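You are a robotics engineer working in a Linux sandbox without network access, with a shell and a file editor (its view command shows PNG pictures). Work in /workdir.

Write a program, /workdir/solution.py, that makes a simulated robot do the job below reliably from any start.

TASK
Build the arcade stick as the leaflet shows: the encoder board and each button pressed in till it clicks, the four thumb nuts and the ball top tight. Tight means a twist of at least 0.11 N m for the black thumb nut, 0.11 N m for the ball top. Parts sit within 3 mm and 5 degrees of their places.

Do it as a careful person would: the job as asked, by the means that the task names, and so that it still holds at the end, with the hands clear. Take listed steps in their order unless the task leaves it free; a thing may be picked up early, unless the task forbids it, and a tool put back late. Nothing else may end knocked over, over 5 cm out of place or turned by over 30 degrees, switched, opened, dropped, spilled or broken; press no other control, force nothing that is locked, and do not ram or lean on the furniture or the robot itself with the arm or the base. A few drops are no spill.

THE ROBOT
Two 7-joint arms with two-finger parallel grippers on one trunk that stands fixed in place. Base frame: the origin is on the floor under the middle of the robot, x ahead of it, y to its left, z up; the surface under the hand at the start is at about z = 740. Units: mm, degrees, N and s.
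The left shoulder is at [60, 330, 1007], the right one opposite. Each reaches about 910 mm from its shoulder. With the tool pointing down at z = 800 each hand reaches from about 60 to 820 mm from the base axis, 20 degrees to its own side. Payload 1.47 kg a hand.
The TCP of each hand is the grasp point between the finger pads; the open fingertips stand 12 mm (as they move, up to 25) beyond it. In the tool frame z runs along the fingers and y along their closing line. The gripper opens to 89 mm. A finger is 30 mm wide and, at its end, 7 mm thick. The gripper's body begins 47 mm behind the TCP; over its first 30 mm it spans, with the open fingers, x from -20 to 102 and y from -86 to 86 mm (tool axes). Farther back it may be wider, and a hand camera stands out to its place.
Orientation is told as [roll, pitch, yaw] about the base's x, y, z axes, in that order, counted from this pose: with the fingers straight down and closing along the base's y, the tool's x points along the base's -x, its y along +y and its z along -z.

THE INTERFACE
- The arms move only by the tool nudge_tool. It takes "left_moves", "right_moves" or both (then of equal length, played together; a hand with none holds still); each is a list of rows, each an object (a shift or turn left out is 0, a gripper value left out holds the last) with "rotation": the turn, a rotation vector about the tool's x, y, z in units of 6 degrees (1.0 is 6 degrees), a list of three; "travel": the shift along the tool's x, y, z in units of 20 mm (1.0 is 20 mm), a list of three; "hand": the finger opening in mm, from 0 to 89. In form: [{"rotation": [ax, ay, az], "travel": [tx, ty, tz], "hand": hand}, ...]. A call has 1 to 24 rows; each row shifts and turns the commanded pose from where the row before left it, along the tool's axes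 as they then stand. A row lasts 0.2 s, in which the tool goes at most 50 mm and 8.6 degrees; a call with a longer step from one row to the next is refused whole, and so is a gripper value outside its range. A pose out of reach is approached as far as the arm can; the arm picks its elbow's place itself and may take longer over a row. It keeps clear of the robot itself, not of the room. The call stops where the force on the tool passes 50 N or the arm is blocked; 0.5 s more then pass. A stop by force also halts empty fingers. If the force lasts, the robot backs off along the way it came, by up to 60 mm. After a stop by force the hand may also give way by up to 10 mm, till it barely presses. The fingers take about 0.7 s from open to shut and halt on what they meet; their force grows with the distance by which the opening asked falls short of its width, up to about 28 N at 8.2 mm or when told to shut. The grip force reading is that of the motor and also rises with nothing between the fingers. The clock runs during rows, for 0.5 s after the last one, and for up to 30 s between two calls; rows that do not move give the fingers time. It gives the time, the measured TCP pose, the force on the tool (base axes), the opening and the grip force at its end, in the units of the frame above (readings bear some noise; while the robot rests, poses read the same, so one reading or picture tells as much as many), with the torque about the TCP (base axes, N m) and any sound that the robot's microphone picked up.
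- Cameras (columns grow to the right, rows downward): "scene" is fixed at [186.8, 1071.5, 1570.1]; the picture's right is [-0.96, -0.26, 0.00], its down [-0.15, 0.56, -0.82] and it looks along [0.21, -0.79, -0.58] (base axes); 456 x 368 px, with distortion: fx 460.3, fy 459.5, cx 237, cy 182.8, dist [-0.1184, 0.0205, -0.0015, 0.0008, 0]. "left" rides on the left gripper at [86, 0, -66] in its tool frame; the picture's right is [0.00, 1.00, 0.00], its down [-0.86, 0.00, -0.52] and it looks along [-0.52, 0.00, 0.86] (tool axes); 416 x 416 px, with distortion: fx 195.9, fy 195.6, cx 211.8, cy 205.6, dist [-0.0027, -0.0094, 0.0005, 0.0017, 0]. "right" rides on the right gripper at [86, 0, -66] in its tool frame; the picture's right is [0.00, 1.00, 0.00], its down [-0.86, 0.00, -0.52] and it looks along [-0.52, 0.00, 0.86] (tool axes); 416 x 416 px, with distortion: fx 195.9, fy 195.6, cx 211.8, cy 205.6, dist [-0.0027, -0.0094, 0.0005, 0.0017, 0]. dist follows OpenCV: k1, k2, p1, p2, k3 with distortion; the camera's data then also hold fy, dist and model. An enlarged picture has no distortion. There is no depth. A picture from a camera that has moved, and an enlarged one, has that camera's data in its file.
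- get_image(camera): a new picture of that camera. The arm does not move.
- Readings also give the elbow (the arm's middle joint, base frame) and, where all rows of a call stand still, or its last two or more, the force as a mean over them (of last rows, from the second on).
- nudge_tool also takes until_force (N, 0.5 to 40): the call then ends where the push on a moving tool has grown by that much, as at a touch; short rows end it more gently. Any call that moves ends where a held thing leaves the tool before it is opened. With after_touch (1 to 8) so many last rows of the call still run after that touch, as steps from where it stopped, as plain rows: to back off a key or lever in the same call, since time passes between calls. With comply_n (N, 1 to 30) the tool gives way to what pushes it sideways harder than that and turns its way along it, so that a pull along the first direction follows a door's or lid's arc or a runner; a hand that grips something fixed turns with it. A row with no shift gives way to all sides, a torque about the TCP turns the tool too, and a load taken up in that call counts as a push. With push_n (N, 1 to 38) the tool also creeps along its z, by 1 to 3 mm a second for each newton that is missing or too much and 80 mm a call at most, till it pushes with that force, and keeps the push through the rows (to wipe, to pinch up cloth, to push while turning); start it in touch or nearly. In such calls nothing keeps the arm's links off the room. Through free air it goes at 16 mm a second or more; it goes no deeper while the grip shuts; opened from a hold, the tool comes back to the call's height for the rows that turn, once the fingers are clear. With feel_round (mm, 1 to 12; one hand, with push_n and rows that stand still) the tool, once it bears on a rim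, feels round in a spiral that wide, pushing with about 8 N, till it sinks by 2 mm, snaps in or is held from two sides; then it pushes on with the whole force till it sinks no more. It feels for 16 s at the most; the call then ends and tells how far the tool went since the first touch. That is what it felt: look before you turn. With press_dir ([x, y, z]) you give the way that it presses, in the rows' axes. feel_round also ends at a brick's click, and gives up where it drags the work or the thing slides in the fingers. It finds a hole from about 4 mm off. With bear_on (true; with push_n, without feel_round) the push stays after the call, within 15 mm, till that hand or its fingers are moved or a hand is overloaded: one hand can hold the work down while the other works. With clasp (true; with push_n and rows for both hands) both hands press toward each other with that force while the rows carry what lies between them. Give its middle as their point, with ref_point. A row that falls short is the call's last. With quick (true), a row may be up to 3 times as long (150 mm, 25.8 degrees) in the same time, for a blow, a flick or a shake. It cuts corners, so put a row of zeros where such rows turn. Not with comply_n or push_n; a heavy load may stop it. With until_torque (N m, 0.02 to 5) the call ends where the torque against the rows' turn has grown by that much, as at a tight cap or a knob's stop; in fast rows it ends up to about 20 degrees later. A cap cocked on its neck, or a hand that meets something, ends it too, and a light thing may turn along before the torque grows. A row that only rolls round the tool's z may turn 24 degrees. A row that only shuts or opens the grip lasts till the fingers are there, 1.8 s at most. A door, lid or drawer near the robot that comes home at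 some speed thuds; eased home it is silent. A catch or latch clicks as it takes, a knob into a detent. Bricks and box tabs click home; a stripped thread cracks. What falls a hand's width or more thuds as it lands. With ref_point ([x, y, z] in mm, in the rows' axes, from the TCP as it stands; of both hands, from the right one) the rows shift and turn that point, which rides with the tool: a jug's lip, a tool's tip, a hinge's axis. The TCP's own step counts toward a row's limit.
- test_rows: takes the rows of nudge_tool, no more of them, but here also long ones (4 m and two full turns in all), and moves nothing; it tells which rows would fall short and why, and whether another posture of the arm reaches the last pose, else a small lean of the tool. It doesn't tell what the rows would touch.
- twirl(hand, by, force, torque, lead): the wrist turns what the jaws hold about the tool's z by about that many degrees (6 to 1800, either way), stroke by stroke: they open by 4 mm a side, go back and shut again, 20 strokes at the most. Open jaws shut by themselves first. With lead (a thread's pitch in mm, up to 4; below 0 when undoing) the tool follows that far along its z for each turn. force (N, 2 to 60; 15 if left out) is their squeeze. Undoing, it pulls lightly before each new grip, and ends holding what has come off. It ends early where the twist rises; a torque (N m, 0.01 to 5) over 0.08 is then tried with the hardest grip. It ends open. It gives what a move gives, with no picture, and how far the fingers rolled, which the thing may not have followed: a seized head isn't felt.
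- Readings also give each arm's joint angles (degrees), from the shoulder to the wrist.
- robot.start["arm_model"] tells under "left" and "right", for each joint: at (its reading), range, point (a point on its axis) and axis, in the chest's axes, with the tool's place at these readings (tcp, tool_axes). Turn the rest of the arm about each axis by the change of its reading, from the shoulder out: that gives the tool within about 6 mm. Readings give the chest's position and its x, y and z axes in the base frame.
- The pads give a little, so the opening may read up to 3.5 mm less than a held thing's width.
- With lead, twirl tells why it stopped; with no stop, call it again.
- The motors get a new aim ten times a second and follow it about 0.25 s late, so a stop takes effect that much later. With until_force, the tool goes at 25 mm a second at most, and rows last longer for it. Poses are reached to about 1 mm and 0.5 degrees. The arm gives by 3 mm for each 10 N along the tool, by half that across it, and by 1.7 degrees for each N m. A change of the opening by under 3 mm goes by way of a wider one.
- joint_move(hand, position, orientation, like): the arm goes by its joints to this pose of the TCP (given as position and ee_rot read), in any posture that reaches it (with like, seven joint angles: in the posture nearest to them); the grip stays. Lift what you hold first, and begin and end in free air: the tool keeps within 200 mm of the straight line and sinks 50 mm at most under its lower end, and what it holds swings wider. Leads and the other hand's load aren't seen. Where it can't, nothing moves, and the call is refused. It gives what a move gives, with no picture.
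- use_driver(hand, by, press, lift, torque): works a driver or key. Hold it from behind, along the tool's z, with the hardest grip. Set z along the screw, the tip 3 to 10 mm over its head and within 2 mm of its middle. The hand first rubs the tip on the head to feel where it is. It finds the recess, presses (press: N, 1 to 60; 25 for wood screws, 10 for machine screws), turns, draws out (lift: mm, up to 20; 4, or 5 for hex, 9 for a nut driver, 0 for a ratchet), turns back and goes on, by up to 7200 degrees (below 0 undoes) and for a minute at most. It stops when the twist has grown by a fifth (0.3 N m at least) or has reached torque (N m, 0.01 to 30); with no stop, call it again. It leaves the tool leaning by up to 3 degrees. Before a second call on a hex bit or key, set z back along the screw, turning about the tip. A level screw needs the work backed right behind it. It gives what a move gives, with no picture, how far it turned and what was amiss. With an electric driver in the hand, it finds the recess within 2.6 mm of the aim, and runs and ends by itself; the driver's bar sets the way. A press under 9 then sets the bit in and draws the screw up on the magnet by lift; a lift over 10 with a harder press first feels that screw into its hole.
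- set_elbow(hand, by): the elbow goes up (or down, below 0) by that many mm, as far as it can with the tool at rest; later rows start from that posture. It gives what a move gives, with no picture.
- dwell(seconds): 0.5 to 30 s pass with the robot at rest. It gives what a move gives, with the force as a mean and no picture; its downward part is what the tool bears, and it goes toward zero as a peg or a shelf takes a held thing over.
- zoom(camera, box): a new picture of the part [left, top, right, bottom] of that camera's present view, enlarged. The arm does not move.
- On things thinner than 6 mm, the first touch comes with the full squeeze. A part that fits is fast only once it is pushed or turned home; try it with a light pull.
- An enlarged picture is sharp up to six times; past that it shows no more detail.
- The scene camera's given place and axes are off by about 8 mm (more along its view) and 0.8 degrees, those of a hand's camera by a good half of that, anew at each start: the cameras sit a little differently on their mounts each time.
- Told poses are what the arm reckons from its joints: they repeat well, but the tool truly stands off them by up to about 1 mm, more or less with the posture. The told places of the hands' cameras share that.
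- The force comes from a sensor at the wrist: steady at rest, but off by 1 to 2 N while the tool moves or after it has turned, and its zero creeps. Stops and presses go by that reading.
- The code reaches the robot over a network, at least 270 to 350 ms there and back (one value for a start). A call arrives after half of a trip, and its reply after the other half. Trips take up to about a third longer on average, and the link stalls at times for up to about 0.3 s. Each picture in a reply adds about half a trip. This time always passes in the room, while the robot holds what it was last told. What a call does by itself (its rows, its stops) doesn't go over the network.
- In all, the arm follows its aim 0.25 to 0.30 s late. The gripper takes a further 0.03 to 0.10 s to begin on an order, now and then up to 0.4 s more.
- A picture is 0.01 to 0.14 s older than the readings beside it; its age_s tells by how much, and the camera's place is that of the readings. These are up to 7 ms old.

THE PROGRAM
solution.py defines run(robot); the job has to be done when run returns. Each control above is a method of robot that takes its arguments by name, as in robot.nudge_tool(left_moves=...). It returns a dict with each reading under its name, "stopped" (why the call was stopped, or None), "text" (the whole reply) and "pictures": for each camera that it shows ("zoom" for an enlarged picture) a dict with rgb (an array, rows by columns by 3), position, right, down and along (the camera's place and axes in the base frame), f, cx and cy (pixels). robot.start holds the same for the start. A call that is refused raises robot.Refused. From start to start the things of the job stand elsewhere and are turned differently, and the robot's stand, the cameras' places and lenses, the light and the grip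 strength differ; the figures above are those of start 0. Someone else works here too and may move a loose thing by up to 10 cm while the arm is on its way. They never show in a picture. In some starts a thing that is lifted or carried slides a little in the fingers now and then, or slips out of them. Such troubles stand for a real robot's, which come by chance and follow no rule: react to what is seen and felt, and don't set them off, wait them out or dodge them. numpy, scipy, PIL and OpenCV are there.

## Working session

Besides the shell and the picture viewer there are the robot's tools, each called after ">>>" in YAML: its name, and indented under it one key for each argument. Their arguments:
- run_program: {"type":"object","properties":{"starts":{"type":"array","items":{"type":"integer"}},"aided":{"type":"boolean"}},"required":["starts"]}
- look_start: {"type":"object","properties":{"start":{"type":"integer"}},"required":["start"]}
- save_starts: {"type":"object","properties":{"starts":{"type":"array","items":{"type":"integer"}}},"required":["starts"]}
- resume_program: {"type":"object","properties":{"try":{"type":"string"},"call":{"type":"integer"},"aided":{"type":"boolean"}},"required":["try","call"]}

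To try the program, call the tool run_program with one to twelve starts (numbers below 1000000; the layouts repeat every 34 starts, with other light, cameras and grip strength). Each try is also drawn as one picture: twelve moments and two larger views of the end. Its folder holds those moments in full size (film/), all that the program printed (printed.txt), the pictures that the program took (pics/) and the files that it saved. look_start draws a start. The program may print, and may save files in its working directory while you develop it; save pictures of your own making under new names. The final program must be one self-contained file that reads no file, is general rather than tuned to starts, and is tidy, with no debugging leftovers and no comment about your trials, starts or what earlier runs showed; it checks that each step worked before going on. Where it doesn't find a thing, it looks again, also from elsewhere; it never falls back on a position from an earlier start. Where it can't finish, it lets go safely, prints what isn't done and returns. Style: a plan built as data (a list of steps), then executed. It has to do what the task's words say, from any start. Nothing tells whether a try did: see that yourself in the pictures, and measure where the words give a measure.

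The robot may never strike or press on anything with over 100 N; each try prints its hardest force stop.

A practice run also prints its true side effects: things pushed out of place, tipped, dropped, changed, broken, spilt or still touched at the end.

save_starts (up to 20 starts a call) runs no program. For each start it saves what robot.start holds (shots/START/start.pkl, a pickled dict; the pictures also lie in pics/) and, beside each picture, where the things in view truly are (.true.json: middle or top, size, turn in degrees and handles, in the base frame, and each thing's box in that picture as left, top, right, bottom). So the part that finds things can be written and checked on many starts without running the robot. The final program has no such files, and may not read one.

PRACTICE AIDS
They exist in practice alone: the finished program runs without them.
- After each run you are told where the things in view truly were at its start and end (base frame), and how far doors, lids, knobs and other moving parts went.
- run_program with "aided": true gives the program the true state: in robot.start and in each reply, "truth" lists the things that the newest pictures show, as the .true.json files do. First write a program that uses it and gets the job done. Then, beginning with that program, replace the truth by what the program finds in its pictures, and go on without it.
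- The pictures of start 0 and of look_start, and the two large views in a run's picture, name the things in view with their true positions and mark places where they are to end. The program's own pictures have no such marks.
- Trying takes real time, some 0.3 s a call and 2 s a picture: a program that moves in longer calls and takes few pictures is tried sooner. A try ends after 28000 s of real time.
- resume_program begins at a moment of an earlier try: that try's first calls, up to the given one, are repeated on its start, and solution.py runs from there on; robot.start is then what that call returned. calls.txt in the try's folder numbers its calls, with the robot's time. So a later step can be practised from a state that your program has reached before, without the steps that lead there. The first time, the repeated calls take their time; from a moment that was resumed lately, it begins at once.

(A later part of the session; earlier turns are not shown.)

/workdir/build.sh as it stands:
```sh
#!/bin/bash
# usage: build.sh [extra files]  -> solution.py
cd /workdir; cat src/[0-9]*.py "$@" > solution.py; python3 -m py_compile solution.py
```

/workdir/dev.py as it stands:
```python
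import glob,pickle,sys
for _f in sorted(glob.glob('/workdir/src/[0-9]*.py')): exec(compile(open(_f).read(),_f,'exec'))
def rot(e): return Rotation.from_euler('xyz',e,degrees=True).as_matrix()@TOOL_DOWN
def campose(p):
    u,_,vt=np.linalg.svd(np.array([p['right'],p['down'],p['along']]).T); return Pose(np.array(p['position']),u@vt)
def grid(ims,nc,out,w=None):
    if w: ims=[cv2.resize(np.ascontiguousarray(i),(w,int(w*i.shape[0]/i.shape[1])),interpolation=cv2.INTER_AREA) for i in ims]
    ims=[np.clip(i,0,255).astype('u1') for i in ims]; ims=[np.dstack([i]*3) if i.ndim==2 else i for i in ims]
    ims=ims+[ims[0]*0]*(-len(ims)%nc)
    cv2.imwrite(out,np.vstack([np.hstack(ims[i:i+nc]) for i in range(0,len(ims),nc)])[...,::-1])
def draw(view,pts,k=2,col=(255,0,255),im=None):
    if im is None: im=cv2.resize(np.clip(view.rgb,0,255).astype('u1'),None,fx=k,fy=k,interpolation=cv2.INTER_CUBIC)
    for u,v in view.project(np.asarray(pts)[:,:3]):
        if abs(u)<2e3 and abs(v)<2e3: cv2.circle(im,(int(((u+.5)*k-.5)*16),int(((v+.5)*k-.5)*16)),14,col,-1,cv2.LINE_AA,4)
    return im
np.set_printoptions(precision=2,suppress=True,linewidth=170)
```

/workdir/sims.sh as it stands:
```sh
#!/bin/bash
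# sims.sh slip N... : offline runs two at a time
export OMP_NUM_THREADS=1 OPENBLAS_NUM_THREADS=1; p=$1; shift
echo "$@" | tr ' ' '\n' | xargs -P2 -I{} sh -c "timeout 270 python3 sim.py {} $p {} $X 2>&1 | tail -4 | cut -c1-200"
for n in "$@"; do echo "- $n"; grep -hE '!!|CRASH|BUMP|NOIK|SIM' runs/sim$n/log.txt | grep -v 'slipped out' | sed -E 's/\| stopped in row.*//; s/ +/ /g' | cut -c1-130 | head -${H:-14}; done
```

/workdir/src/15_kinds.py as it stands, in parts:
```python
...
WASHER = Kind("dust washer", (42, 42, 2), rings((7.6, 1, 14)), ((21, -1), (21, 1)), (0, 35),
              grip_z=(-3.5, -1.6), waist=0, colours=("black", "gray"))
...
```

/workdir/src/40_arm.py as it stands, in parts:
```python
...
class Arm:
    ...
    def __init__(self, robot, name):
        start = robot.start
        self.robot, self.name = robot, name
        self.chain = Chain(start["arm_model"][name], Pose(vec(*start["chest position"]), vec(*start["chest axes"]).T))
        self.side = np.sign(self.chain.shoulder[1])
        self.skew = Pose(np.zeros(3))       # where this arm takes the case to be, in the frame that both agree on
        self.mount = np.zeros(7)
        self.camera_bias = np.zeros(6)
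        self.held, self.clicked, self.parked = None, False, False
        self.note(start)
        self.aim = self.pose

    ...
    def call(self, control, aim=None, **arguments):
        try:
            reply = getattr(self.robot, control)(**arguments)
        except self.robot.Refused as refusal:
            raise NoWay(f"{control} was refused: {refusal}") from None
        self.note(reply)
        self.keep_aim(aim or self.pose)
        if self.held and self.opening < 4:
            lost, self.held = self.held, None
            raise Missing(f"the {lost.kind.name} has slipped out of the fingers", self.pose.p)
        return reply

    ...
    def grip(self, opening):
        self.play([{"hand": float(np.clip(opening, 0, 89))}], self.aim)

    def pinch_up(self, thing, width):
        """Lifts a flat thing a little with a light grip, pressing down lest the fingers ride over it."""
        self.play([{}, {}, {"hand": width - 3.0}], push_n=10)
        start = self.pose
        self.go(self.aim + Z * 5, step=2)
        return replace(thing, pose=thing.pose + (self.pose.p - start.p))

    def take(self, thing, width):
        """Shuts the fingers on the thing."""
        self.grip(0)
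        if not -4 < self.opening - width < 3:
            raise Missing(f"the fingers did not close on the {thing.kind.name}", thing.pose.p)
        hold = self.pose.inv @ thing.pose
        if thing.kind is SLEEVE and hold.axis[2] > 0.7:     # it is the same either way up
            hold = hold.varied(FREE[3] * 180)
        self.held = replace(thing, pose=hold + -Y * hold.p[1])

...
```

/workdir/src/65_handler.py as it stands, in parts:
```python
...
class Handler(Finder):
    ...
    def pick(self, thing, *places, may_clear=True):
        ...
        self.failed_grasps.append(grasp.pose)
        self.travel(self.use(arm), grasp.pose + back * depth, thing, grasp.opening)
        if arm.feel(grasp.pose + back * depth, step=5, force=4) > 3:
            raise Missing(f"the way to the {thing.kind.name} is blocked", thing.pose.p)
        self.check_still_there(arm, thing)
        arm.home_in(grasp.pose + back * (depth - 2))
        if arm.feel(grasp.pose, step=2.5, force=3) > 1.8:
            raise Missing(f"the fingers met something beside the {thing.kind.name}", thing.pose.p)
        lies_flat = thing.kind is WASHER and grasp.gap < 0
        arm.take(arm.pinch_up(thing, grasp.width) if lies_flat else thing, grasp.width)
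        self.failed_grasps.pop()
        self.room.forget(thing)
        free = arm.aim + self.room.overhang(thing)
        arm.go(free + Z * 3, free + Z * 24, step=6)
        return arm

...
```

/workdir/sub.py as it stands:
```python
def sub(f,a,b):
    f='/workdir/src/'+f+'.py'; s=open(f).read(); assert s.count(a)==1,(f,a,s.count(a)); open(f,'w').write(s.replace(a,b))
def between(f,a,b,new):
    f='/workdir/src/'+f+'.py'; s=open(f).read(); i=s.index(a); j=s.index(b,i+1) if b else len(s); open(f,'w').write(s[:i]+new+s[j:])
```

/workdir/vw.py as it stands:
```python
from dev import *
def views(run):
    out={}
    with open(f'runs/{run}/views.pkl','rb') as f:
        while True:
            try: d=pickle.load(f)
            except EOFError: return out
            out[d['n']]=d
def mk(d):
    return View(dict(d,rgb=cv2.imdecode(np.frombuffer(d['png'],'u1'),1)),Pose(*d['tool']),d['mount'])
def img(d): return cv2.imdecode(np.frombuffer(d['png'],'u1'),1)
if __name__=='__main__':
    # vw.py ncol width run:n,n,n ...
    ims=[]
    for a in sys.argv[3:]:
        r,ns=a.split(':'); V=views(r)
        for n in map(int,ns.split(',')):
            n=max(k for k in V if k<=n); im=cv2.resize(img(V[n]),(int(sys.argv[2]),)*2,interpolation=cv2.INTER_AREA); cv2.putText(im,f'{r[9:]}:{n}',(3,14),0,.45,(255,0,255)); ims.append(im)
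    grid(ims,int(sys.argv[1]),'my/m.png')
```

```bash
cd /workdir; for s in 20 31 30 27 18; do grep WTEST runs/028_start$s/log.txt | sed -E "s/.*WTEST (.) /\1 $s/; s/[][(),]//g; s/\.0 / /g; s/ v[0-9]+//"; done | sort; python3 vw.py 4 300 028_start20:$(grep WTEST runs/028_start20/log.txt | head -4 | sed 's/.* v//' | paste -sd,)
```

```text
a 18l z774 3.1 o 38.9 38.9 f0.1 roll0.00 0 752 0
a 18l z775 2 o 38.3 38.3 f0 roll-0.10 2 752 0
a 20l z773.8 0.9 o 40.3 40.3 f2.8 roll-0.10 0 759 0
a 20l z774.2 0.5 o 40.3 40.3 f1.8 roll0.00 1 759 0
a 27r z774.4 0.9 o 40.6 40.6 f3 roll0.00 1 759 0
a 27r z775.1 0.1 o 40.6 40.6 f2.9 roll-0.10 1 759 0
a 30l z774 2.2 o 40.2 40.2 f5.4 roll0.30 2 759 1
a 30l z775.1 1.8 o 39.5 38.8 f0 roll-0.10 1 752 0
a 31l z774.1 1.2 o 40.5 40.5 f3 roll0.00 1 759 0
a 31l z774.3 1.2 o 40.5 40.5 f4.2 roll0.10 1 758 0
b 18l z774.5 2.3 o 39.2 38.3 f0.1 roll0.10 3 752 0
b 18l z774.6 1.9 o 40 38.3 f0 roll-0.20 3 752 0
b 20l z773.7 0.8 o 40.3 40.3 f3.4 roll0.00 1 757 0
b 20l z774.8 -0.4 o 40.3 40.3 f3.3 roll0.00 1 757 0
b 27r z773.8 1.2 o 40.6 40.6 f2.8 roll0.00 1 758 0
b 27r z773.8 1.2 o 40.6 40.6 f4.8 roll0.00 1 756 0
b 30l z774.5 1.5 o 39.5 38.8 f0.1 roll-0.10 3 752 0
b 30l z774.7 1.1 o 40.9 40.9 f4.5 roll-0.00 3 757 1
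b 31l z774 1.3 o 40.5 40.5 f4.9 roll0.00 1 756 0
b 31l z774.3 0.9 o 40.5 40.5 f6.3 roll-0.00 0 757 1
c 18l z774.3 2.9 o 38.3 38.3 f0.1 roll0.10 1 752 0
c 18l z774.5 2.8 o 38.3 38.3 f0 roll0.00 1 752 0
c 20l z773.7 2.4 o 39.1 39.1 f0.1 roll-0.10 1 752 0
c 20l z773.9 1.1 o 40.3 40.3 f2.7 roll0.00 1 760 1
c 27r z774.1 1.9 o 40.2 39.4 f0 roll0.00 1 752 0
c 27r z774.4 1.6 o 40.2 38.6 f0.1 roll0.00 1 752 0
c 30l z774.2 3 o 39.2 38.8 f0.2 roll-0.10 1 752 0
c 30l z774.2 3.2 o 38.8 38.8 f0.1 roll-0.20 1 752 0
c 31l z774.2 1.5 o 40.5 40.5 f2.7 roll0.00 2 760 0
c 31l z775 1.3 o 39.6 38.4 f0 roll0.00 2 752 0
d 18l z774 3.5 o 37.3 36.7 f0 roll0.00 0 752 0
d 18l z774.9 2.1 o 37.6 37.6 f0.1 roll-0.10 1 752 0
d 20l z773.2 1.7 o 40.3 40.3 f8.5 roll-0.10 1 760 2
d 20l z773.7 1.3 o 40.3 40.3 f6.9 roll-0.10 1 759 0
d 27r z774.5 0.5 o 40.6 40.6 f10.9 roll-0.10 1 760 2
d 27r z774.6 0.5 o 40.6 40.6 f10.4 roll0.10 1 760 1
d 30l z774.3 3.4 o 37.4 36.8 f0.1 roll-0.10 1 752 0
d 30l z774.4 1.2 o 40.9 40.9 f12.6 roll0.00 2 759 2
d 31l z773.6 1.9 o 40.5 40.5 f8.1 roll0.10 1 759 0
d 31l z774.6 0.9 o 40.5 40.5 f7.9 roll0.00 1 759 0
e 18l z774.6 1.5 o 40.9 39.6 f0.1 roll0.20 2 752 0
e 18l z774.8 2.1 o 39.6 39.6 f0 roll0.10 1 752 0
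e 20l z773.6 1.1 o 40.3 40.3 f1.5 roll0.00 1 759 0
e 20l z774.7 0.4 o 40.3 40.3 f1.1 roll-0.10 1 759 0
e 27r z774 1.1 o 40.6 40.6 f1 roll0.00 1 759 0
e 27r z775.2 -0.2 o 40.6 40.6 f1.5 roll0.00 1 759 0
e 30l z774.1 3.7 o 37.4 40.2 f0.1 roll-0.10 3 759 4
e 30l z774.2 3.4 o 38.8 39.5 f0.1 roll0.00 1 752 0
e 31l z773.5 1.8 o 40.5 40.5 f3 roll0.00 2 759 1
e 31l z774 1.3 o 40.5 40.5 f2.2 roll0.00 0 759 0
```

View /workdir/my/m.png

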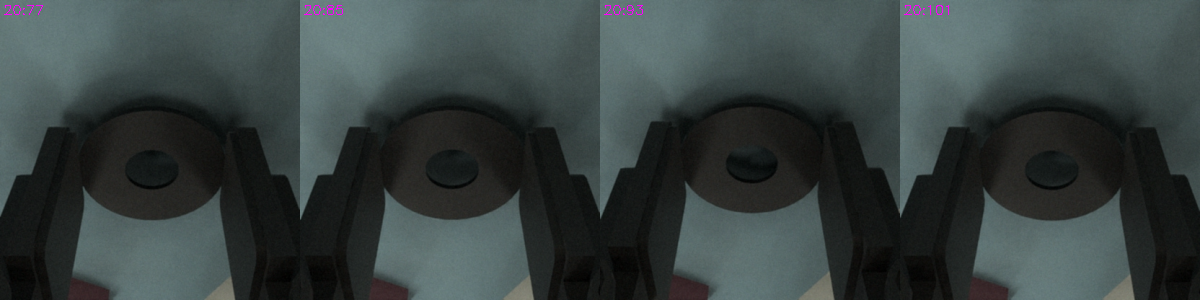

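```bash
cd /workdir && export OMP_NUM_THREADS=1 OPENBLAS_NUM_THREADS=1 && cat > e.py <<'E'
from sub import *
between('40_arm','    def pinch_up','        if not -4 <','''    def take(self, thing, width, lightly=False):
        """Shuts the fingers on the thing."""
        self.grip(width - 5 if lightly else 0)
        self.empty_under = width - 3.4 if lightly else 4
''')
sub('40_arm','if self.held and self.opening < 4:','if self.held and self.opening < self.empty_under:')
sub('40_arm','''        self.held, self.clicked, self.parked = None, False, False
''','''        self.held, self.clicked, self.parked = None, False, False
        self.empty_under = 0.0              # the opening that shows that the held thing is gone
''')
sub('65_handler','''        lies_flat = thing.kind is WASHER and grasp.gap < 0
        arm.take(arm.pinch_up(thing, grasp.width) if lies_flat else thing, grasp.width)
''','''        # A washer that lies flat is caught by the very tips, and a hard grip would squeeze it out.
        arm.take(thing, grasp.width, lightly=thing.kind is WASHER and grasp.gap < 0)
''')
E
python3 e.py; H=8 ./sims.sh 0.08 19 26 29 0
```

```text
19 69s sim 2527s unseated: []
26 73s sim 2117s unseated: []
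29 105s sim 2710s unseated: []
- 19
957 2228s !! fit the ball top at (-4, 78): the ball top is not on its thread
979 2259s !! fit the ball top at (-4, 78): the fingers did not close on the ball top
1077 2527s !! the arcade stick is built
- 26
441 1141s nudge_tool heard: thud SIM [ 358. -162. 767.] t82 
801 1753s nudge_tool heard: thud SIM [412. 182. 816.] t90 
955 2117s !! the arcade stick is built
- 29
101 158s !! fit the lever unit at (-4, 78): the lever unit has slid in the fingers
274 530s nudge_tool heard: thud SIM [356. 283. 759.] t90 
347 759s nudge_tool heard: thud SIM [226. 152. 748.] t54 
585 1368s nudge_tool heard: thud SIM [486. -58. 764.] t180 
967 2025s nudge_tool heard: thud SIM [321. 26. 752.] t0 
1067 2390s !! fit the ball top at (-4, 78): the ball top is not on its thread
1191 2710s !! the arcade stick is built
- 0
100 156s nudge_tool heard: thud SIM [ 476. -120. 786.] t124 
```

```bash
cd /workdir && ./build.sh dbg.py && cp -r src src_v029 && tail -3 solution.py | cut -c1-100
```

```text
    try: _run(P())
    except Exception: _log('CRASH',_tb.format_exc()); _p('CRASH',_tb.format_exc()[-300:])
    _log(f'end cpu {_t.process_time():.0f}')
```

>>> run_program:
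  starts: [52,53,54,57,59,60,61,63,64,65,34,35]

```text
start 52: the program ran to its end; ended at 3026 s after 1221 calls; force stops 0; side effects: none; picture: runs/029_start52/film.png
truly, at the start (base frame, mm): lever unit middle [612.0, -175.0, 786.0], turned 5.0 degrees; button panel middle [408.0, 395.0, 774.0], turned 0.0 degrees; shaft sleeve middle [507.0, -119.0, 767.0], turned -6.0 degrees; dust washer middle [286.0, -5.0, 764.0], turned -90.0 degrees; encoder board middle [536.0, -225.0, 765.0], turned -90.0 degrees; black thumb nut middle [262.0, 124.0, 758.0], turned 38.0 degrees; black thumb nut middle [272.0, 87.0, 758.0], turned -146.0 degrees; black thumb nut middle [206.0, -83.0, 747.0], turned 115.0 degrees; black thumb nut middle [564.0, 146.0, 758.0], turned -106.0 degrees; large button middle [340.0, -302.0, 764.0], turned -33.0 degrees; large button middle [531.0, -70.0, 764.0], turned -113.0 degrees; large button middle [458.0, -80.0, 764.0], turned -90.0 degrees; large button middle [379.0, -227.0, 764.0], turned -59.0 degrees; large button middle [253.0, -172.0, 764.0], turned -89.0 degrees; large button middle [335.0, -84.0, 764.0], turned 98.0 degrees; large button middle [259.0, -247.0, 764.0], turned 36.0 degrees
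truly, at the end (base frame, mm): lever unit middle [428.0, 184.0, 802.0], turned 1.0 degrees; button panel middle [433.0, 106.0, 807.0], turned -90.0 degrees; shaft sleeve middle [428.0, 184.0, 821.0], turned -8.0 degrees; dust washer middle [429.0, 184.0, 810.0], turned -90.0 degrees; encoder board middle [433.0, 64.0, 767.0], turned -90.0 degrees; black thumb nut middle [359.0, 223.0, 816.0], turned -89.0 degrees; black thumb nut middle [360.0, -13.0, 816.0], turned -151.0 degrees; black thumb nut middle [505.0, 224.0, 816.0], turned -145.0 degrees; black thumb nut middle [506.0, -12.0, 816.0], turned -4.0 degrees; large button middle [433.0, 120.0, 804.0], turned 35.0 degrees; large button middle [394.0, 120.0, 804.0], turned -109.0 degrees; large button middle [448.0, 83.0, 804.0], turned -75.0 degrees; large button middle [409.0, 83.0, 804.0], turned -53.0 degrees; large button middle [448.0, 46.0, 804.0], turned -86.0 degrees; large button middle [409.0, 46.0, 804.0], turned 104.0 degrees; large button middle [442.0, 9.0, 804.0], turned 34.0 degrees

start 53: the program ran to its end; ended at 2448 s after 1042 calls; force stops 0; side effects: none; picture: runs/029_start53/film.png
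truly, at the start (base frame, mm): lever unit middle [547.0, -79.0, 797.0], turned -133.0 degrees; button panel middle [408.0, 395.0, 774.0], turned 0.0 degrees; shaft sleeve middle [481.0, -130.0, 767.0], turned 161.0 degrees; dust washer middle [286.0, -5.0, 764.0], turned -90.0 degrees; encoder board middle [360.0, -96.0, 759.0], turned 117.0 degrees; black thumb nut middle [351.0, 275.0, 758.0], turned 52.0 degrees; black thumb nut middle [604.0, 106.0, 747.0], turned -75.0 degrees; black thumb nut middle [574.0, -5.0, 758.0], turned -40.0 degrees; black thumb nut middle [572.0, 206.0, 758.0], turned -52.0 degrees; large button middle [371.0, -178.0, 764.0], turned 0.0 degrees; large button middle [563.0, -337.0, 755.0], turned -29.0 degrees; large button middle [249.0, -99.0, 764.0], turned 164.0 degrees; large button middle [436.0, -271.0, 764.0], turned 99.0 degrees; large button middle [254.0, -323.0, 755.0], turned 179.0 degrees; large button middle [245.0, 89.0, 764.0], turned 163.0 degrees; large button middle [247.0, -161.0, 764.0], turned -41.0 degrees
truly, at the end (base frame, mm): lever unit middle [429.0, 183.0, 802.0], turned -89.0 degrees; button panel middle [433.0, 105.0, 807.0], turned -90.0 degrees; shaft sleeve middle [429.0, 183.0, 821.0], turned 163.0 degrees; dust washer middle [429.0, 183.0, 810.0], turned -54.0 degrees; encoder board middle [432.0, 63.0, 767.0], turned 90.0 degrees; black thumb nut middle [506.0, 223.0, 816.0], turned -158.0 degrees; black thumb nut middle [360.0, 223.0, 816.0], turned -174.0 degrees; black thumb nut middle [359.0, -13.0, 816.0], turned 50.0 degrees; black thumb nut middle [505.0, -13.0, 816.0], turned -22.0 degrees; large button middle [394.0, 119.0, 804.0], turned -7.0 degrees; large button middle [433.0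, 119.0, 804.0], turned 101.0 degrees; large button middle [447.0, 81.0, 804.0], turned 165.0 degrees; large button middle [408.0, 82.0, 804.0], turned 101.0 degrees; large button middle [447.0, 44.0, 804.0], turned 124.0 degrees; large button middle [408.0, 45.0, 804.0], turned 162.0 degrees; large button middle [441.0, 7.0, 804.0], turned -42.0 degrees

start 54: the program ran to its end; ended at 2579 s after 1027 calls; force stops 0; side effects: none; picture: runs/029_start54/film.png
truly, at the start (base frame, mm): lever unit middle [533.0, -150.0, 797.0], turned -90.0 degrees; button panel middle [408.0, 345.0, 774.0], turned 0.0 degrees; shaft sleeve middle [271.0, -220.0, 767.0], turned 157.0 degrees; dust washer middle [286.0, -55.0, 764.0], turned -90.0 degrees; encoder board middle [621.0, -263.0, 751.0], turned -5.0 degrees; black thumb nut middle [269.0, 327.0, 758.0], turned 82.0 degrees; black thumb nut middle [560.0, 105.0, 758.0], turned -26.0 degrees; black thumb nut middle [206.0, -119.0, 747.0], turned 173.0 degrees; black thumb nut middle [545.0, 241.0, 758.0], turned -175.0 degrees; large button middle [259.0, 37.0, 764.0], turned 164.0 degrees; large button middle [447.0, -113.0, 764.0], turned 116.0 degrees; large button middle [568.0, -80.0, 764.0], turned -94.0 degrees; large button middle [360.0, -343.0, 764.0], turned 126.0 degrees; large button middle [483.0, -303.0, 764.0], turned -96.0 degrees; large button middle [470.0, -200.0, 764.0], turned -10.0 degrees; large button middle [324.0, -217.0, 764.0], turned -137.0 degrees
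truly, at the end (base frame, mm): lever unit middle [429.0, 133.0, 802.0], turned 1.0 degrees; button panel middle [433.0, 54.0, 807.0], turned -90.0 degrees; shaft sleeve middle [429.0, 133.0, 821.0], turned 154.0 degrees; dust washer middle [430.0, 133.0, 810.0], turned -90.0 degrees; encoder board middle [433.0, 13.0, 767.0], turned 90.0 degrees; black thumb nut middle [507.0, 172.0, 816.0], turned -38.0 degrees; black thumb nut middle [361.0, 173.0, 816.0], turned -10.0 degrees; black thumb nut middle [359.0, -63.0, 816.0], turned 88.0 degrees; black thumb nut middle [505.0, -64.0, 816.0], turned 175.0 degrees; large button middle [434.0, 68.0, 804.0], turned 116.0 degrees; large button middle [395.0, 69.0, 804.0], turned 113.0 degrees; large button middle [447.0, 31.0, 804.0], turned -108.0 degrees; large button middle [408.0, 31.0, 804.0], turned -171.0 degrees; large button middle [447.0, -6.0, 804.0], turned -101.0 degrees; large button middle [408.0, -6.0, 804.0], turned -24.0 degrees; large button middle [402.0, -43.0, 804.0], turned -140.0 degrees

start 57: the program ran to its end; ended at 3108 s after 1286 calls; force stops 0; side effects: none; picture: runs/029_start57/film.png
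truly, at the start (base frame, mm): lever unit middle [531.0, -31.0, 797.0], turned 98.0 degrees; button panel middle [408.0, 445.0, 774.0], turned 0.0 degrees; shaft sleeve middle [279.0, -167.0, 767.0], turned -128.0 degrees; dust washer middle [286.0, 45.0, 764.0], turned -90.0 degrees; encoder board middle [599.0, -185.0, 754.0], turned -52.0 degrees; black thumb nut middle [313.0, 179.0, 758.0], turned -11.0 degrees; black thumb nut middle [287.0, 146.0, 758.0], turned 149.0 degrees; black thumb nut middle [461.0, 335.0, 758.0], turned 176.0 degrees; black thumb nut middle [250.0, 298.0, 758.0], turned -66.0 degrees; large button middle [326.0, -39.0, 764.0], turned 78.0 degrees; large button middle [386.0, -61.0, 764.0], turned 138.0 degrees; large button middle [458.0, -30.0, 764.0], turned -90.0 degrees; large button middle [507.0, -211.0, 764.0], turned -116.0 degrees; large button middle [265.0, -100.0, 764.0], turned 71.0 degrees; large button middle [339.0, -125.0, 764.0], turned 21.0 degrees; large button middle [260.0, -9.0, 764.0], turned 173.0 degrees
truly, at the end (base frame, mm): lever unit middle [429.0, 233.0, 802.0], turned 91.0 degrees; button panel middle [434.0, 154.0, 807.0], turned -90.0 degrees; shaft sleeve middle [430.0, 233.0, 821.0], turned -130.0 degrees; dust washer middle [430.0, 232.0, 810.0], turned -91.0 degrees; encoder board middle [433.0, 113.0, 767.0], turned -90.0 degrees; black thumb nut middle [360.0, 37.0, 816.0], turned -140.0 degrees; black thumb nut middle [506.0, 36.0, 816.0], turned 19.0 degrees; black thumb nut middle [361.0, 273.0, 816.0], turned -173.0 degrees; black thumb nut middle [507.0, 272.0, 816.0], turned 111.0 degrees; large button middle [395.0, 168.0, 804.0], turned 78.0 degrees; large button middle [434.0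, 168.0, 804.0], turned 124.0 degrees; large button middle [409.0, 131.0, 804.0], turned -100.0 degrees; large button middle [448.0, 131.0, 804.0], turned -113.0 degrees; large button middle [448.0, 94.0, 804.0], turned 72.0 degrees; large button middle [409.0, 94.0, 804.0], turned 10.0 degrees; large button middle [441.0, 57.0, 804.0], turned 11.0 degrees

start 59: the program ran to its end; ended at 2511 s after 1057 calls; force stops 0; side effects: none; picture: runs/029_start59/film.png
truly, at the start (base frame, mm): lever unit middle [583.0, -150.0, 797.0], turned -90.0 degrees; button panel middle [458.0, 345.0, 774.0], turned 0.0 degrees; shaft sleeve middle [597.0, -31.0, 767.0], turned 29.0 degrees; dust washer middle [336.0, -55.0, 764.0], turned -90.0 degrees; encoder board middle [665.0, -252.0, 749.0], turned -107.0 degrees; black thumb nut middle [351.0, 29.0, 758.0], turned -37.0 degrees; black thumb nut middle [274.0, 213.0, 747.0], turned 126.0 degrees; black thumb nut middle [351.0, -102.0, 758.0], turned -163.0 degrees; black thumb nut middle [598.0, 31.0, 758.0], turned -107.0 degrees; large button middle [313.0, -282.0, 764.0], turned -4.0 degrees; large button middle [389.0, -343.0, 764.0], turned 22.0 degrees; large button middle [556.0, -375.0, 753.0], turned -93.0 degrees; large button middle [618.0, -387.0, 755.0], turned 162.0 degrees; large button middle [294.0, -114.0, 764.0], turned -61.0 degrees; large button middle [289.0, 6.0, 764.0], turned -8.0 degrees; large button middle [476.0, -278.0, 764.0], turned 39.0 degrees
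truly, at the end (base frame, mm): lever unit middle [477.0, 133.0, 802.0], turned -89.0 degrees; button panel middle [482.0, 54.0, 807.0], turned -90.0 degrees; shaft sleeve middle [478.0, 132.0, 821.0], turned 33.0 degrees; dust washer middle [477.0, 133.0, 810.0], turned -89.0 degrees; encoder board middle [482.0, 13.0, 767.0], turned -90.0 degrees; black thumb nut middle [408.0, 172.0, 816.0], turned -114.0 degrees; black thumb nut middle [410.0, -64.0, 816.0], turned -39.0 degrees; black thumb nut middle [556.0, -63.0, 816.0], turned 1.0 degrees; black thumb nut middle [554.0, 173.0, 816.0], turned 9.0 degrees; large button middle [482.0, 68.0, 804.0], turned 63.0 degrees; large button middle [443.0, 68.0, 804.0], turned 26.0 degrees; large button middle [457.0, 31.0, 804.0], turned 146.0 degrees; large button middle [496.0, 32.0, 804.0], turned -55.0 degrees; large button middle [458.0, -6.0, 804.0], turned -57.0 degrees; large button middle [497.0, -5.0, 804.0], turned -11.0 degrees; large button middle [491.0, -43.0, 804.0], turned 40.0 degrees

start 60: the program ran to its end; ended at 1314 s after 504 calls; force stops 0; side effects: none; picture: runs/029_start60/film.png
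truly, at the start (base frame, mm): lever unit middle [551.0, -161.0, 797.0], turned 24.0 degrees; button panel middle [408.0, 395.0, 774.0], turned 0.0 degrees; shaft sleeve middle [252.0, 109.0, 767.0], turned 28.0 degrees; dust washer middle [286.0, -5.0, 764.0], turned -90.0 degrees; encoder board middle [449.0, -299.0, 754.0], turned -62.0 degrees; black thumb nut middle [251.0, 68.0, 758.0], turned -133.0 degrees; black thumb nut middle [203.0, 314.0, 748.0], turned -66.0 degrees; black thumb nut middle [546.0, 132.0, 758.0], turned -66.0 degrees; black thumb nut middle [483.0, 267.0, 758.0], turned -91.0 degrees; large button middle [421.0, -85.0, 764.0], turned -114.0 degrees; large button middle [516.0, -330.0, 753.0], turned 179.0 degrees; large button middle [440.0, -156.0, 764.0], turned -93.0 degrees; large button middle [624.0, -163.0, 753.0], turned 98.0 degrees; large button middle [311.0, -121.0, 764.0], turned 30.0 degrees; large button middle [272.0, -62.0, 764.0], turned -163.0 degrees; large button middle [361.0, -298.0, 764.0], turned 117.0 degrees
truly, at the end (base frame, mm): lever unit middle [429.0, 184.0, 802.0], turned 90.0 degrees; button panel middle [433.0, 105.0, 807.0], turned -90.0 degrees; shaft sleeve middle [252.0, 109.0, 767.0], turned 28.0 degrees; dust washer middle [286.0, -5.0, 764.0], turned -90.0 degrees; encoder board middle [432.0, 63.0, 767.0], turned -90.0 degrees; black thumb nut middle [505.0, -13.0, 816.0], turned 18.0 degrees; black thumb nut middle [203.0, 314.0, 748.0], turned -66.0 degrees; black thumb nut middle [359.0, -12.0, 816.0], turned -135.0 degrees; black thumb nut middle [360.0, 224.0, 816.0], turned -134.0 degrees; large button middle [421.0, -85.0, 764.0], turned -114.0 degrees; large button middle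 [516.0, -330.0, 753.0], turned 179.0 degrees; large button middle [440.0, -156.0, 764.0], turned -93.0 degrees; large button middle [624.0, -163.0, 753.0], turned 98.0 degrees; large button middle [311.0, -121.0, 764.0], turned 30.0 degrees; large button middle [272.0, -62.0, 764.0], turned -163.0 degrees; large button middle [361.0, -298.0, 764.0], turned 117.0 degrees

start 61: the program ran to its end; ended at 2283 s after 935 calls; force stops 0; side effects: none; picture: runs/029_start61/film.png
truly, at the start (base frame, mm): lever unit middle [583.0, -200.0, 797.0], turned -90.0 degrees; button panel middle [458.0, 295.0, 774.0], turned 0.0 degrees; shaft sleeve middle [608.0, -69.0, 767.0], turned -3.0 degrees; dust washer middle [336.0, -105.0, 764.0], turned -90.0 degrees; encoder board middle [683.0, -257.0, 749.0], turned 156.0 degrees; black thumb nut middle [433.0, 197.0, 758.0], turned 166.0 degrees; black thumb nut middle [272.0, 212.0, 747.0], turned -164.0 degrees; black thumb nut middle [308.0, 12.0, 758.0], turned -87.0 degrees; black thumb nut middle [311.0, 158.0, 758.0], turned 134.0 degrees; large button middle [318.0, -174.0, 764.0], turned -164.0 degrees; large button middle [654.0, -385.0, 755.0], turned 94.0 degrees; large button middle [514.0, -339.0, 764.0], turned 3.0 degrees; large button middle [450.0, -324.0, 764.0], turned -11.0 degrees; large button middle [501.0, -424.0, 753.0], turned -97.0 degrees; large button middle [391.0, -230.0, 764.0], turned -34.0 degrees; large button middle [560.0, -279.0, 764.0], turned -157.0 degrees
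truly, at the end (base frame, mm): lever unit middle [478.0, 84.0, 802.0], turned -89.0 degrees; button panel middle [481.0, 6.0, 807.0], turned -90.0 degrees; shaft sleeve middle [478.0, 84.0, 821.0], turned 20.0 degrees; dust washer middle [477.0, 84.0, 810.0], turned -91.0 degrees; encoder board middle [482.0, -36.0, 767.0], turned -90.0 degrees; black thumb nut middle [409.0, -112.0, 816.0], turned 137.0 degrees; black thumb nut middle [555.0, -112.0, 816.0], turned -174.0 degrees; black thumb nut middle [555.0, 124.0, 816.0], turned -119.0 degrees; black thumb nut middle [409.0, 124.0, 816.0], turned 157.0 degrees; large button middle [442.0, 20.0, 804.0], turned -167.0 degrees; large button middle [481.0, 20.0, 804.0], turned -100.0 degrees; large button middle [456.0, -17.0, 804.0], turned 5.0 degrees; large button middle [495.0, -17.0, 804.0], turned -12.0 degrees; large button middle [495.0, -54.0, 804.0], turned -103.0 degrees; large button middle [456.0, -54.0, 804.0], turned -35.0 degrees; large button middle [489.0, -91.0, 804.0], turned -153.0 degrees

start 63: the program ran to its end; ended at 2250 s after 903 calls; force stops 0; side effects: none; picture: runs/029_start63/film.png
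truly, at the start (base frame, mm): lever unit middle [553.0, -83.0, 797.0], turned 18.0 degrees; button panel middle [408.0, 395.0, 774.0], turned 0.0 degrees; shaft sleeve middle [346.0, -148.0, 767.0], turned -171.0 degrees; dust washer middle [286.0, -5.0, 764.0], turned -90.0 degrees; encoder board middle [542.0, -208.0, 765.0], turned -139.0 degrees; black thumb nut middle [295.0, 198.0, 758.0], turned 117.0 degrees; black thumb nut middle [205.0, 231.0, 747.0], turned 9.0 degrees; black thumb nut middle [551.0, 248.0, 758.0], turned 167.0 degrees; black thumb nut middle [390.0, 279.0, 758.0], turned 66.0 degrees; large button middle [447.0, -209.0, 764.0], turned -178.0 degrees; large button middle [390.0, -212.0, 764.0], turned -75.0 degrees; large button middle [392.0, -352.0, 753.0], turned 169.0 degrees; large button middle [304.0, -321.0, 753.0], turned 159.0 degrees; large button middle [251.0, -182.0, 764.0], turned -68.0 degrees; large button middle [557.0, -1.0, 764.0], turned -9.0 degrees; large button middle [539.0, -334.0, 753.0], turned 140.0 degrees
truly, at the end (base frame, mm): lever unit middle [428.0, 183.0, 802.0], turned 1.0 degrees; button panel middle [432.0, 105.0, 807.0], turned -90.0 degrees; shaft sleeve middle [428.0, 183.0, 821.0], turned -171.0 degrees; dust washer middle [428.0, 183.0, 810.0], turned -90.0 degrees; encoder board middle [432.0, 63.0, 767.0], turned -90.0 degrees; black thumb nut middle [359.0, 223.0, 816.0], turned 161.0 degrees; black thumb nut middle [505.0, 223.0, 816.0], turned 113.0 degrees; black thumb nut middle [359.0, -13.0, 816.0], turned -120.0 degrees; black thumb nut middle [505.0, -13.0, 816.0], turned -48.0 degrees; large button middle [432.0, 119.0, 804.0], turned -177.0 degrees; large button middle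 [393.0, 119.0, 804.0], turned -80.0 degrees; large button middle [407.0, 82.0, 804.0], turned -78.0 degrees; large button middle [446.0, 82.0, 804.0], turned 162.0 degrees; large button middle [446.0, 45.0, 804.0], turned -68.0 degrees; large button middle [407.0, 45.0, 804.0], turned -19.0 degrees; large button middle [440.0, 8.0, 804.0], turned 154.0 degrees

start 64: the program ran to its end; ended at 2112 s after 833 calls; force stops 0; side effects: none; picture: runs/029_start64/film.png
truly, at the start (base frame, mm): lever unit middle [533.0, -100.0, 797.0], turned -90.0 degrees; button panel middle [408.0, 395.0, 774.0], turned 0.0 degrees; shaft sleeve middle [548.0, -19.0, 767.0], turned 97.0 degrees; dust washer middle [286.0, -5.0, 764.0], turned -90.0 degrees; encoder board middle [536.0, -225.0, 765.0], turned -90.0 degrees; black thumb nut middle [244.0, 312.0, 758.0], turned -117.0 degrees; black thumb nut middle [359.0, -55.0, 758.0], turned 8.0 degrees; black thumb nut middle [227.0, -97.0, 747.0], turned -26.0 degrees; black thumb nut middle [254.0, 60.0, 758.0], turned -179.0 degrees; large button middle [332.0, -109.0, 764.0], turned 110.0 degrees; large button middle [398.0, -194.0, 764.0], turned 159.0 degrees; large button middle [468.0, -139.0, 764.0], turned 96.0 degrees; large button middle [253.0, -154.0, 764.0], turned 92.0 degrees; large button middle [415.0, -293.0, 764.0], turned -34.0 degrees; large button middle [615.0, -183.0, 753.0], turned 30.0 degrees; large button middle [342.0, -323.0, 753.0], turned -76.0 degrees
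truly, at the end (base frame, mm): lever unit middle [428.0, 183.0, 802.0], turned -89.0 degrees; button panel middle [432.0, 104.0, 807.0], turned -90.0 degrees; shaft sleeve middle [427.0, 183.0, 821.0], turned 113.0 degrees; dust washer middle [428.0, 182.0, 810.0], turned -90.0 degrees; encoder board middle [432.0, 63.0, 767.0], turned -90.0 degrees; black thumb nut middle [360.0, -14.0, 816.0], turned 131.0 degrees; black thumb nut middle [358.0, 222.0, 816.0], turned 52.0 degrees; black thumb nut middle [504.0, 223.0, 816.0], turned -89.0 degrees; black thumb nut middle [506.0, -13.0, 816.0], turned 157.0 degrees; large button middle [432.0, 118.0, 804.0], turned 99.0 degrees; large button middle [393.0, 118.0, 804.0], turned 162.0 degrees; large button middle [407.0, 81.0, 804.0], turned 102.0 degrees; large button middle [446.0, 82.0, 804.0], turned 94.0 degrees; large button middle [446.0, 45.0, 804.0], turned -34.0 degrees; large button middle [407.0, 44.0, 804.0], turned 36.0 degrees; large button middle [402.0, 7.0, 804.0], turned -63.0 degrees

start 65: the program ran to its end; ended at 2543 s after 1062 calls; force stops 0; side effects: none; picture: runs/029_start65/film.png
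truly, at the start (base frame, mm): lever unit middle [583.0, -150.0, 797.0], turned -90.0 degrees; button panel middle [458.0, 345.0, 774.0], turned 0.0 degrees; shaft sleeve middle [534.0, 235.0, 767.0], turned 80.0 degrees; dust washer middle [336.0, -55.0, 764.0], turned -90.0 degrees; encoder board middle [678.0, -225.0, 749.0], turned -161.0 degrees; black thumb nut middle [599.0, 243.0, 758.0], turned -54.0 degrees; black thumb nut middle [303.0, -121.0, 758.0], turned 126.0 degrees; black thumb nut middle [311.0, 289.0, 758.0], turned -22.0 degrees; black thumb nut middle [432.0, 209.0, 758.0], turned -105.0 degrees; large button middle [295.0, -341.0, 764.0], turned -178.0 degrees; large button middle [555.0, -242.0, 764.0], turned 96.0 degrees; large button middle [361.0, -206.0, 764.0], turned -126.0 degrees; large button middle [357.0, -133.0, 764.0], turned 88.0 degrees; large button middle [296.0, -170.0, 764.0], turned -88.0 degrees; large button middle [609.0, -81.0, 764.0], turned 165.0 degrees; large button middle [588.0, -320.0, 764.0], turned -106.0 degrees
truly, at the end (base frame, mm): lever unit middle [478.0, 134.0, 802.0], turned -89.0 degrees; button panel middle [482.0, 56.0, 807.0], turned -89.0 degrees; shaft sleeve middle [478.0, 134.0, 821.0], turned 95.0 degrees; dust washer middle [477.0, 134.0, 810.0], turned -77.0 degrees; encoder board middle [482.0, 14.0, 767.0], turned -90.0 degrees; black thumb nut middle [554.0, 174.0, 816.0], turned 44.0 degrees; black thumb nut middle [408.0, 173.0, 816.0], turned 160.0 degrees; black thumb nut middle [556.0, -62.0, 816.0], turned -122.0 degrees; black thumb nut middle [410.0, -63.0, 816.0], turned -121.0 degrees; large button middle [482.0, 70.0, 804.0], turned 162.0 degrees; large button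 middle [443.0, 70.0, 804.0], turned 103.0 degrees; large button middle [458.0, 33.0, 804.0], turned -78.0 degrees; large button middle [496.0, 34.0, 804.0], turned 86.0 degrees; large button middle [497.0, -3.0, 804.0], turned -86.0 degrees; large button middle [458.0, -4.0, 804.0], turned 103.0 degrees; large button middle [491.0, -41.0, 804.0], turned -94.0 degrees

start 34: the program ran to its end; ended at 2147 s after 841 calls; force stops 0; side effects: none; picture: runs/029_start34/film.png
truly, at the start (base frame, mm): lever unit middle [490.0, -123.0, 797.0], turned 179.0 degrees; button panel middle [408.0, 345.0, 774.0], turned 0.0 degrees; shaft sleeve middle [544.0, -144.0, 767.0], turned 50.0 degrees; dust washer middle [286.0, -55.0, 764.0], turned -90.0 degrees; encoder board middle [573.0, -233.0, 754.0], turned 146.0 degrees; black thumb nut middle [327.0, -132.0, 758.0], turned 131.0 degrees; black thumb nut middle [248.0, 231.0, 758.0], turned -62.0 degrees; black thumb nut middle [390.0, 218.0, 758.0], turned 43.0 degrees; black thumb nut middle [545.0, -27.0, 758.0], turned -96.0 degrees; large button middle [273.0, -140.0, 764.0], turned 61.0 degrees; large button middle [574.0, -354.0, 764.0], turned 80.0 degrees; large button middle [405.0, -118.0, 764.0], turned 134.0 degrees; large button middle [370.0, -390.0, 753.0], turned -177.0 degrees; large button middle [501.0, -313.0, 764.0], turned -153.0 degrees; large button middle [494.0, -374.0, 753.0], turned -81.0 degrees; large button middle [383.0, -223.0, 764.0], turned -32.0 degrees
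truly, at the end (base frame, mm): lever unit middle [427.0, 133.0, 802.0], turned -179.0 degrees; button panel middle [431.0, 55.0, 807.0], turned -90.0 degrees; shaft sleeve middle [427.0, 133.0, 821.0], turned 49.0 degrees; dust washer middle [427.0, 133.0, 810.0], turned -90.0 degrees; encoder board middle [432.0, 13.0, 767.0], turned -90.0 degrees; black thumb nut middle [358.0, 173.0, 816.0], turned 162.0 degrees; black thumb nut middle [505.0, -63.0, 816.0], turned -96.0 degrees; black thumb nut middle [504.0, 173.0, 816.0], turned -75.0 degrees; black thumb nut middle [359.0, -63.0, 816.0], turned 160.0 degrees; large button middle [392.0, 69.0, 804.0], turned 64.0 degrees; large button middle [431.0, 69.0, 804.0], turned 79.0 degrees; large button middle [406.0, 32.0, 804.0], turned 169.0 degrees; large button middle [445.0, 32.0, 804.0], turned -173.0 degrees; large button middle [406.0, -5.0, 804.0], turned -139.0 degrees; large button middle [445.0, -5.0, 804.0], turned -78.0 degrees; large button middle [439.0, -42.0, 804.0], turned -30.0 degrees

start 35: the program ran to its end; ended at 2455 s after 1009 calls; force stops 0; side effects: none; picture: runs/029_start35/film.png
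truly, at the start (base frame, mm): lever unit middle [527.0, -146.0, 797.0], turned -161.0 degrees; button panel middle [458.0, 345.0, 774.0], turned 0.0 degrees; shaft sleeve middle [526.0, 227.0, 767.0], turned -7.0 degrees; dust washer middle [336.0, -55.0, 764.0], turned -90.0 degrees; encoder board middle [609.0, -333.0, 753.0], turned -126.0 degrees; black thumb nut middle [279.0, 277.0, 747.0], turned 163.0 degrees; black thumb nut middle [368.0, 27.0, 758.0], turned 77.0 degrees; black thumb nut middle [314.0, 51.0, 758.0], turned 88.0 degrees; black thumb nut middle [325.0, -134.0, 758.0], turned 131.0 degrees; large button middle [609.0, -28.0, 764.0], turned 14.0 degrees; large button middle [388.0, -258.0, 764.0], turned -94.0 degrees; large button middle [626.0, -213.0, 764.0], turned 163.0 degrees; large button middle [534.0, -227.0, 764.0], turned -16.0 degrees; large button middle [454.0, -379.0, 753.0], turned -35.0 degrees; large button middle [429.0, -315.0, 764.0], turned 127.0 degrees; large button middle [261.0, -229.0, 755.0], turned 122.0 degrees
truly, at the end (base frame, mm): lever unit middle [478.0, 133.0, 802.0], turned -179.0 degrees; button panel middle [482.0, 55.0, 807.0], turned -89.0 degrees; shaft sleeve middle [478.0, 133.0, 821.0], turned -8.0 degrees; dust washer middle [478.0, 133.0, 810.0], turned -90.0 degrees; encoder board middle [483.0, 13.0, 767.0], turned -90.0 degrees; black thumb nut middle [410.0, -63.0, 816.0], turned 166.0 degrees; black thumb nut middle [409.0, 173.0, 816.0], turned 30.0 degrees; black thumb nut middle [556.0, -62.0, 816.0], turned 95.0 degrees; black thumb nut middle [555.0, 174.0, 816.0], turned 97.0 degrees; large button middle [482.0, 69.0, 804.0], turned -11.0 degrees; large button middle [443.0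, 69.0, 804.0], turned -93.0 degrees; large button middle [497.0, 32.0, 804.0], turned 167.0 degrees; large button middle [458.0, 32.0, 804.0], turned -22.0 degrees; large button middle [497.0, -5.0, 804.0], turned -41.0 degrees; large button middle [458.0, -5.0, 804.0], turned 123.0 degrees; large button middle [491.0, -42.0, 804.0], turned 170.0 degrees
```

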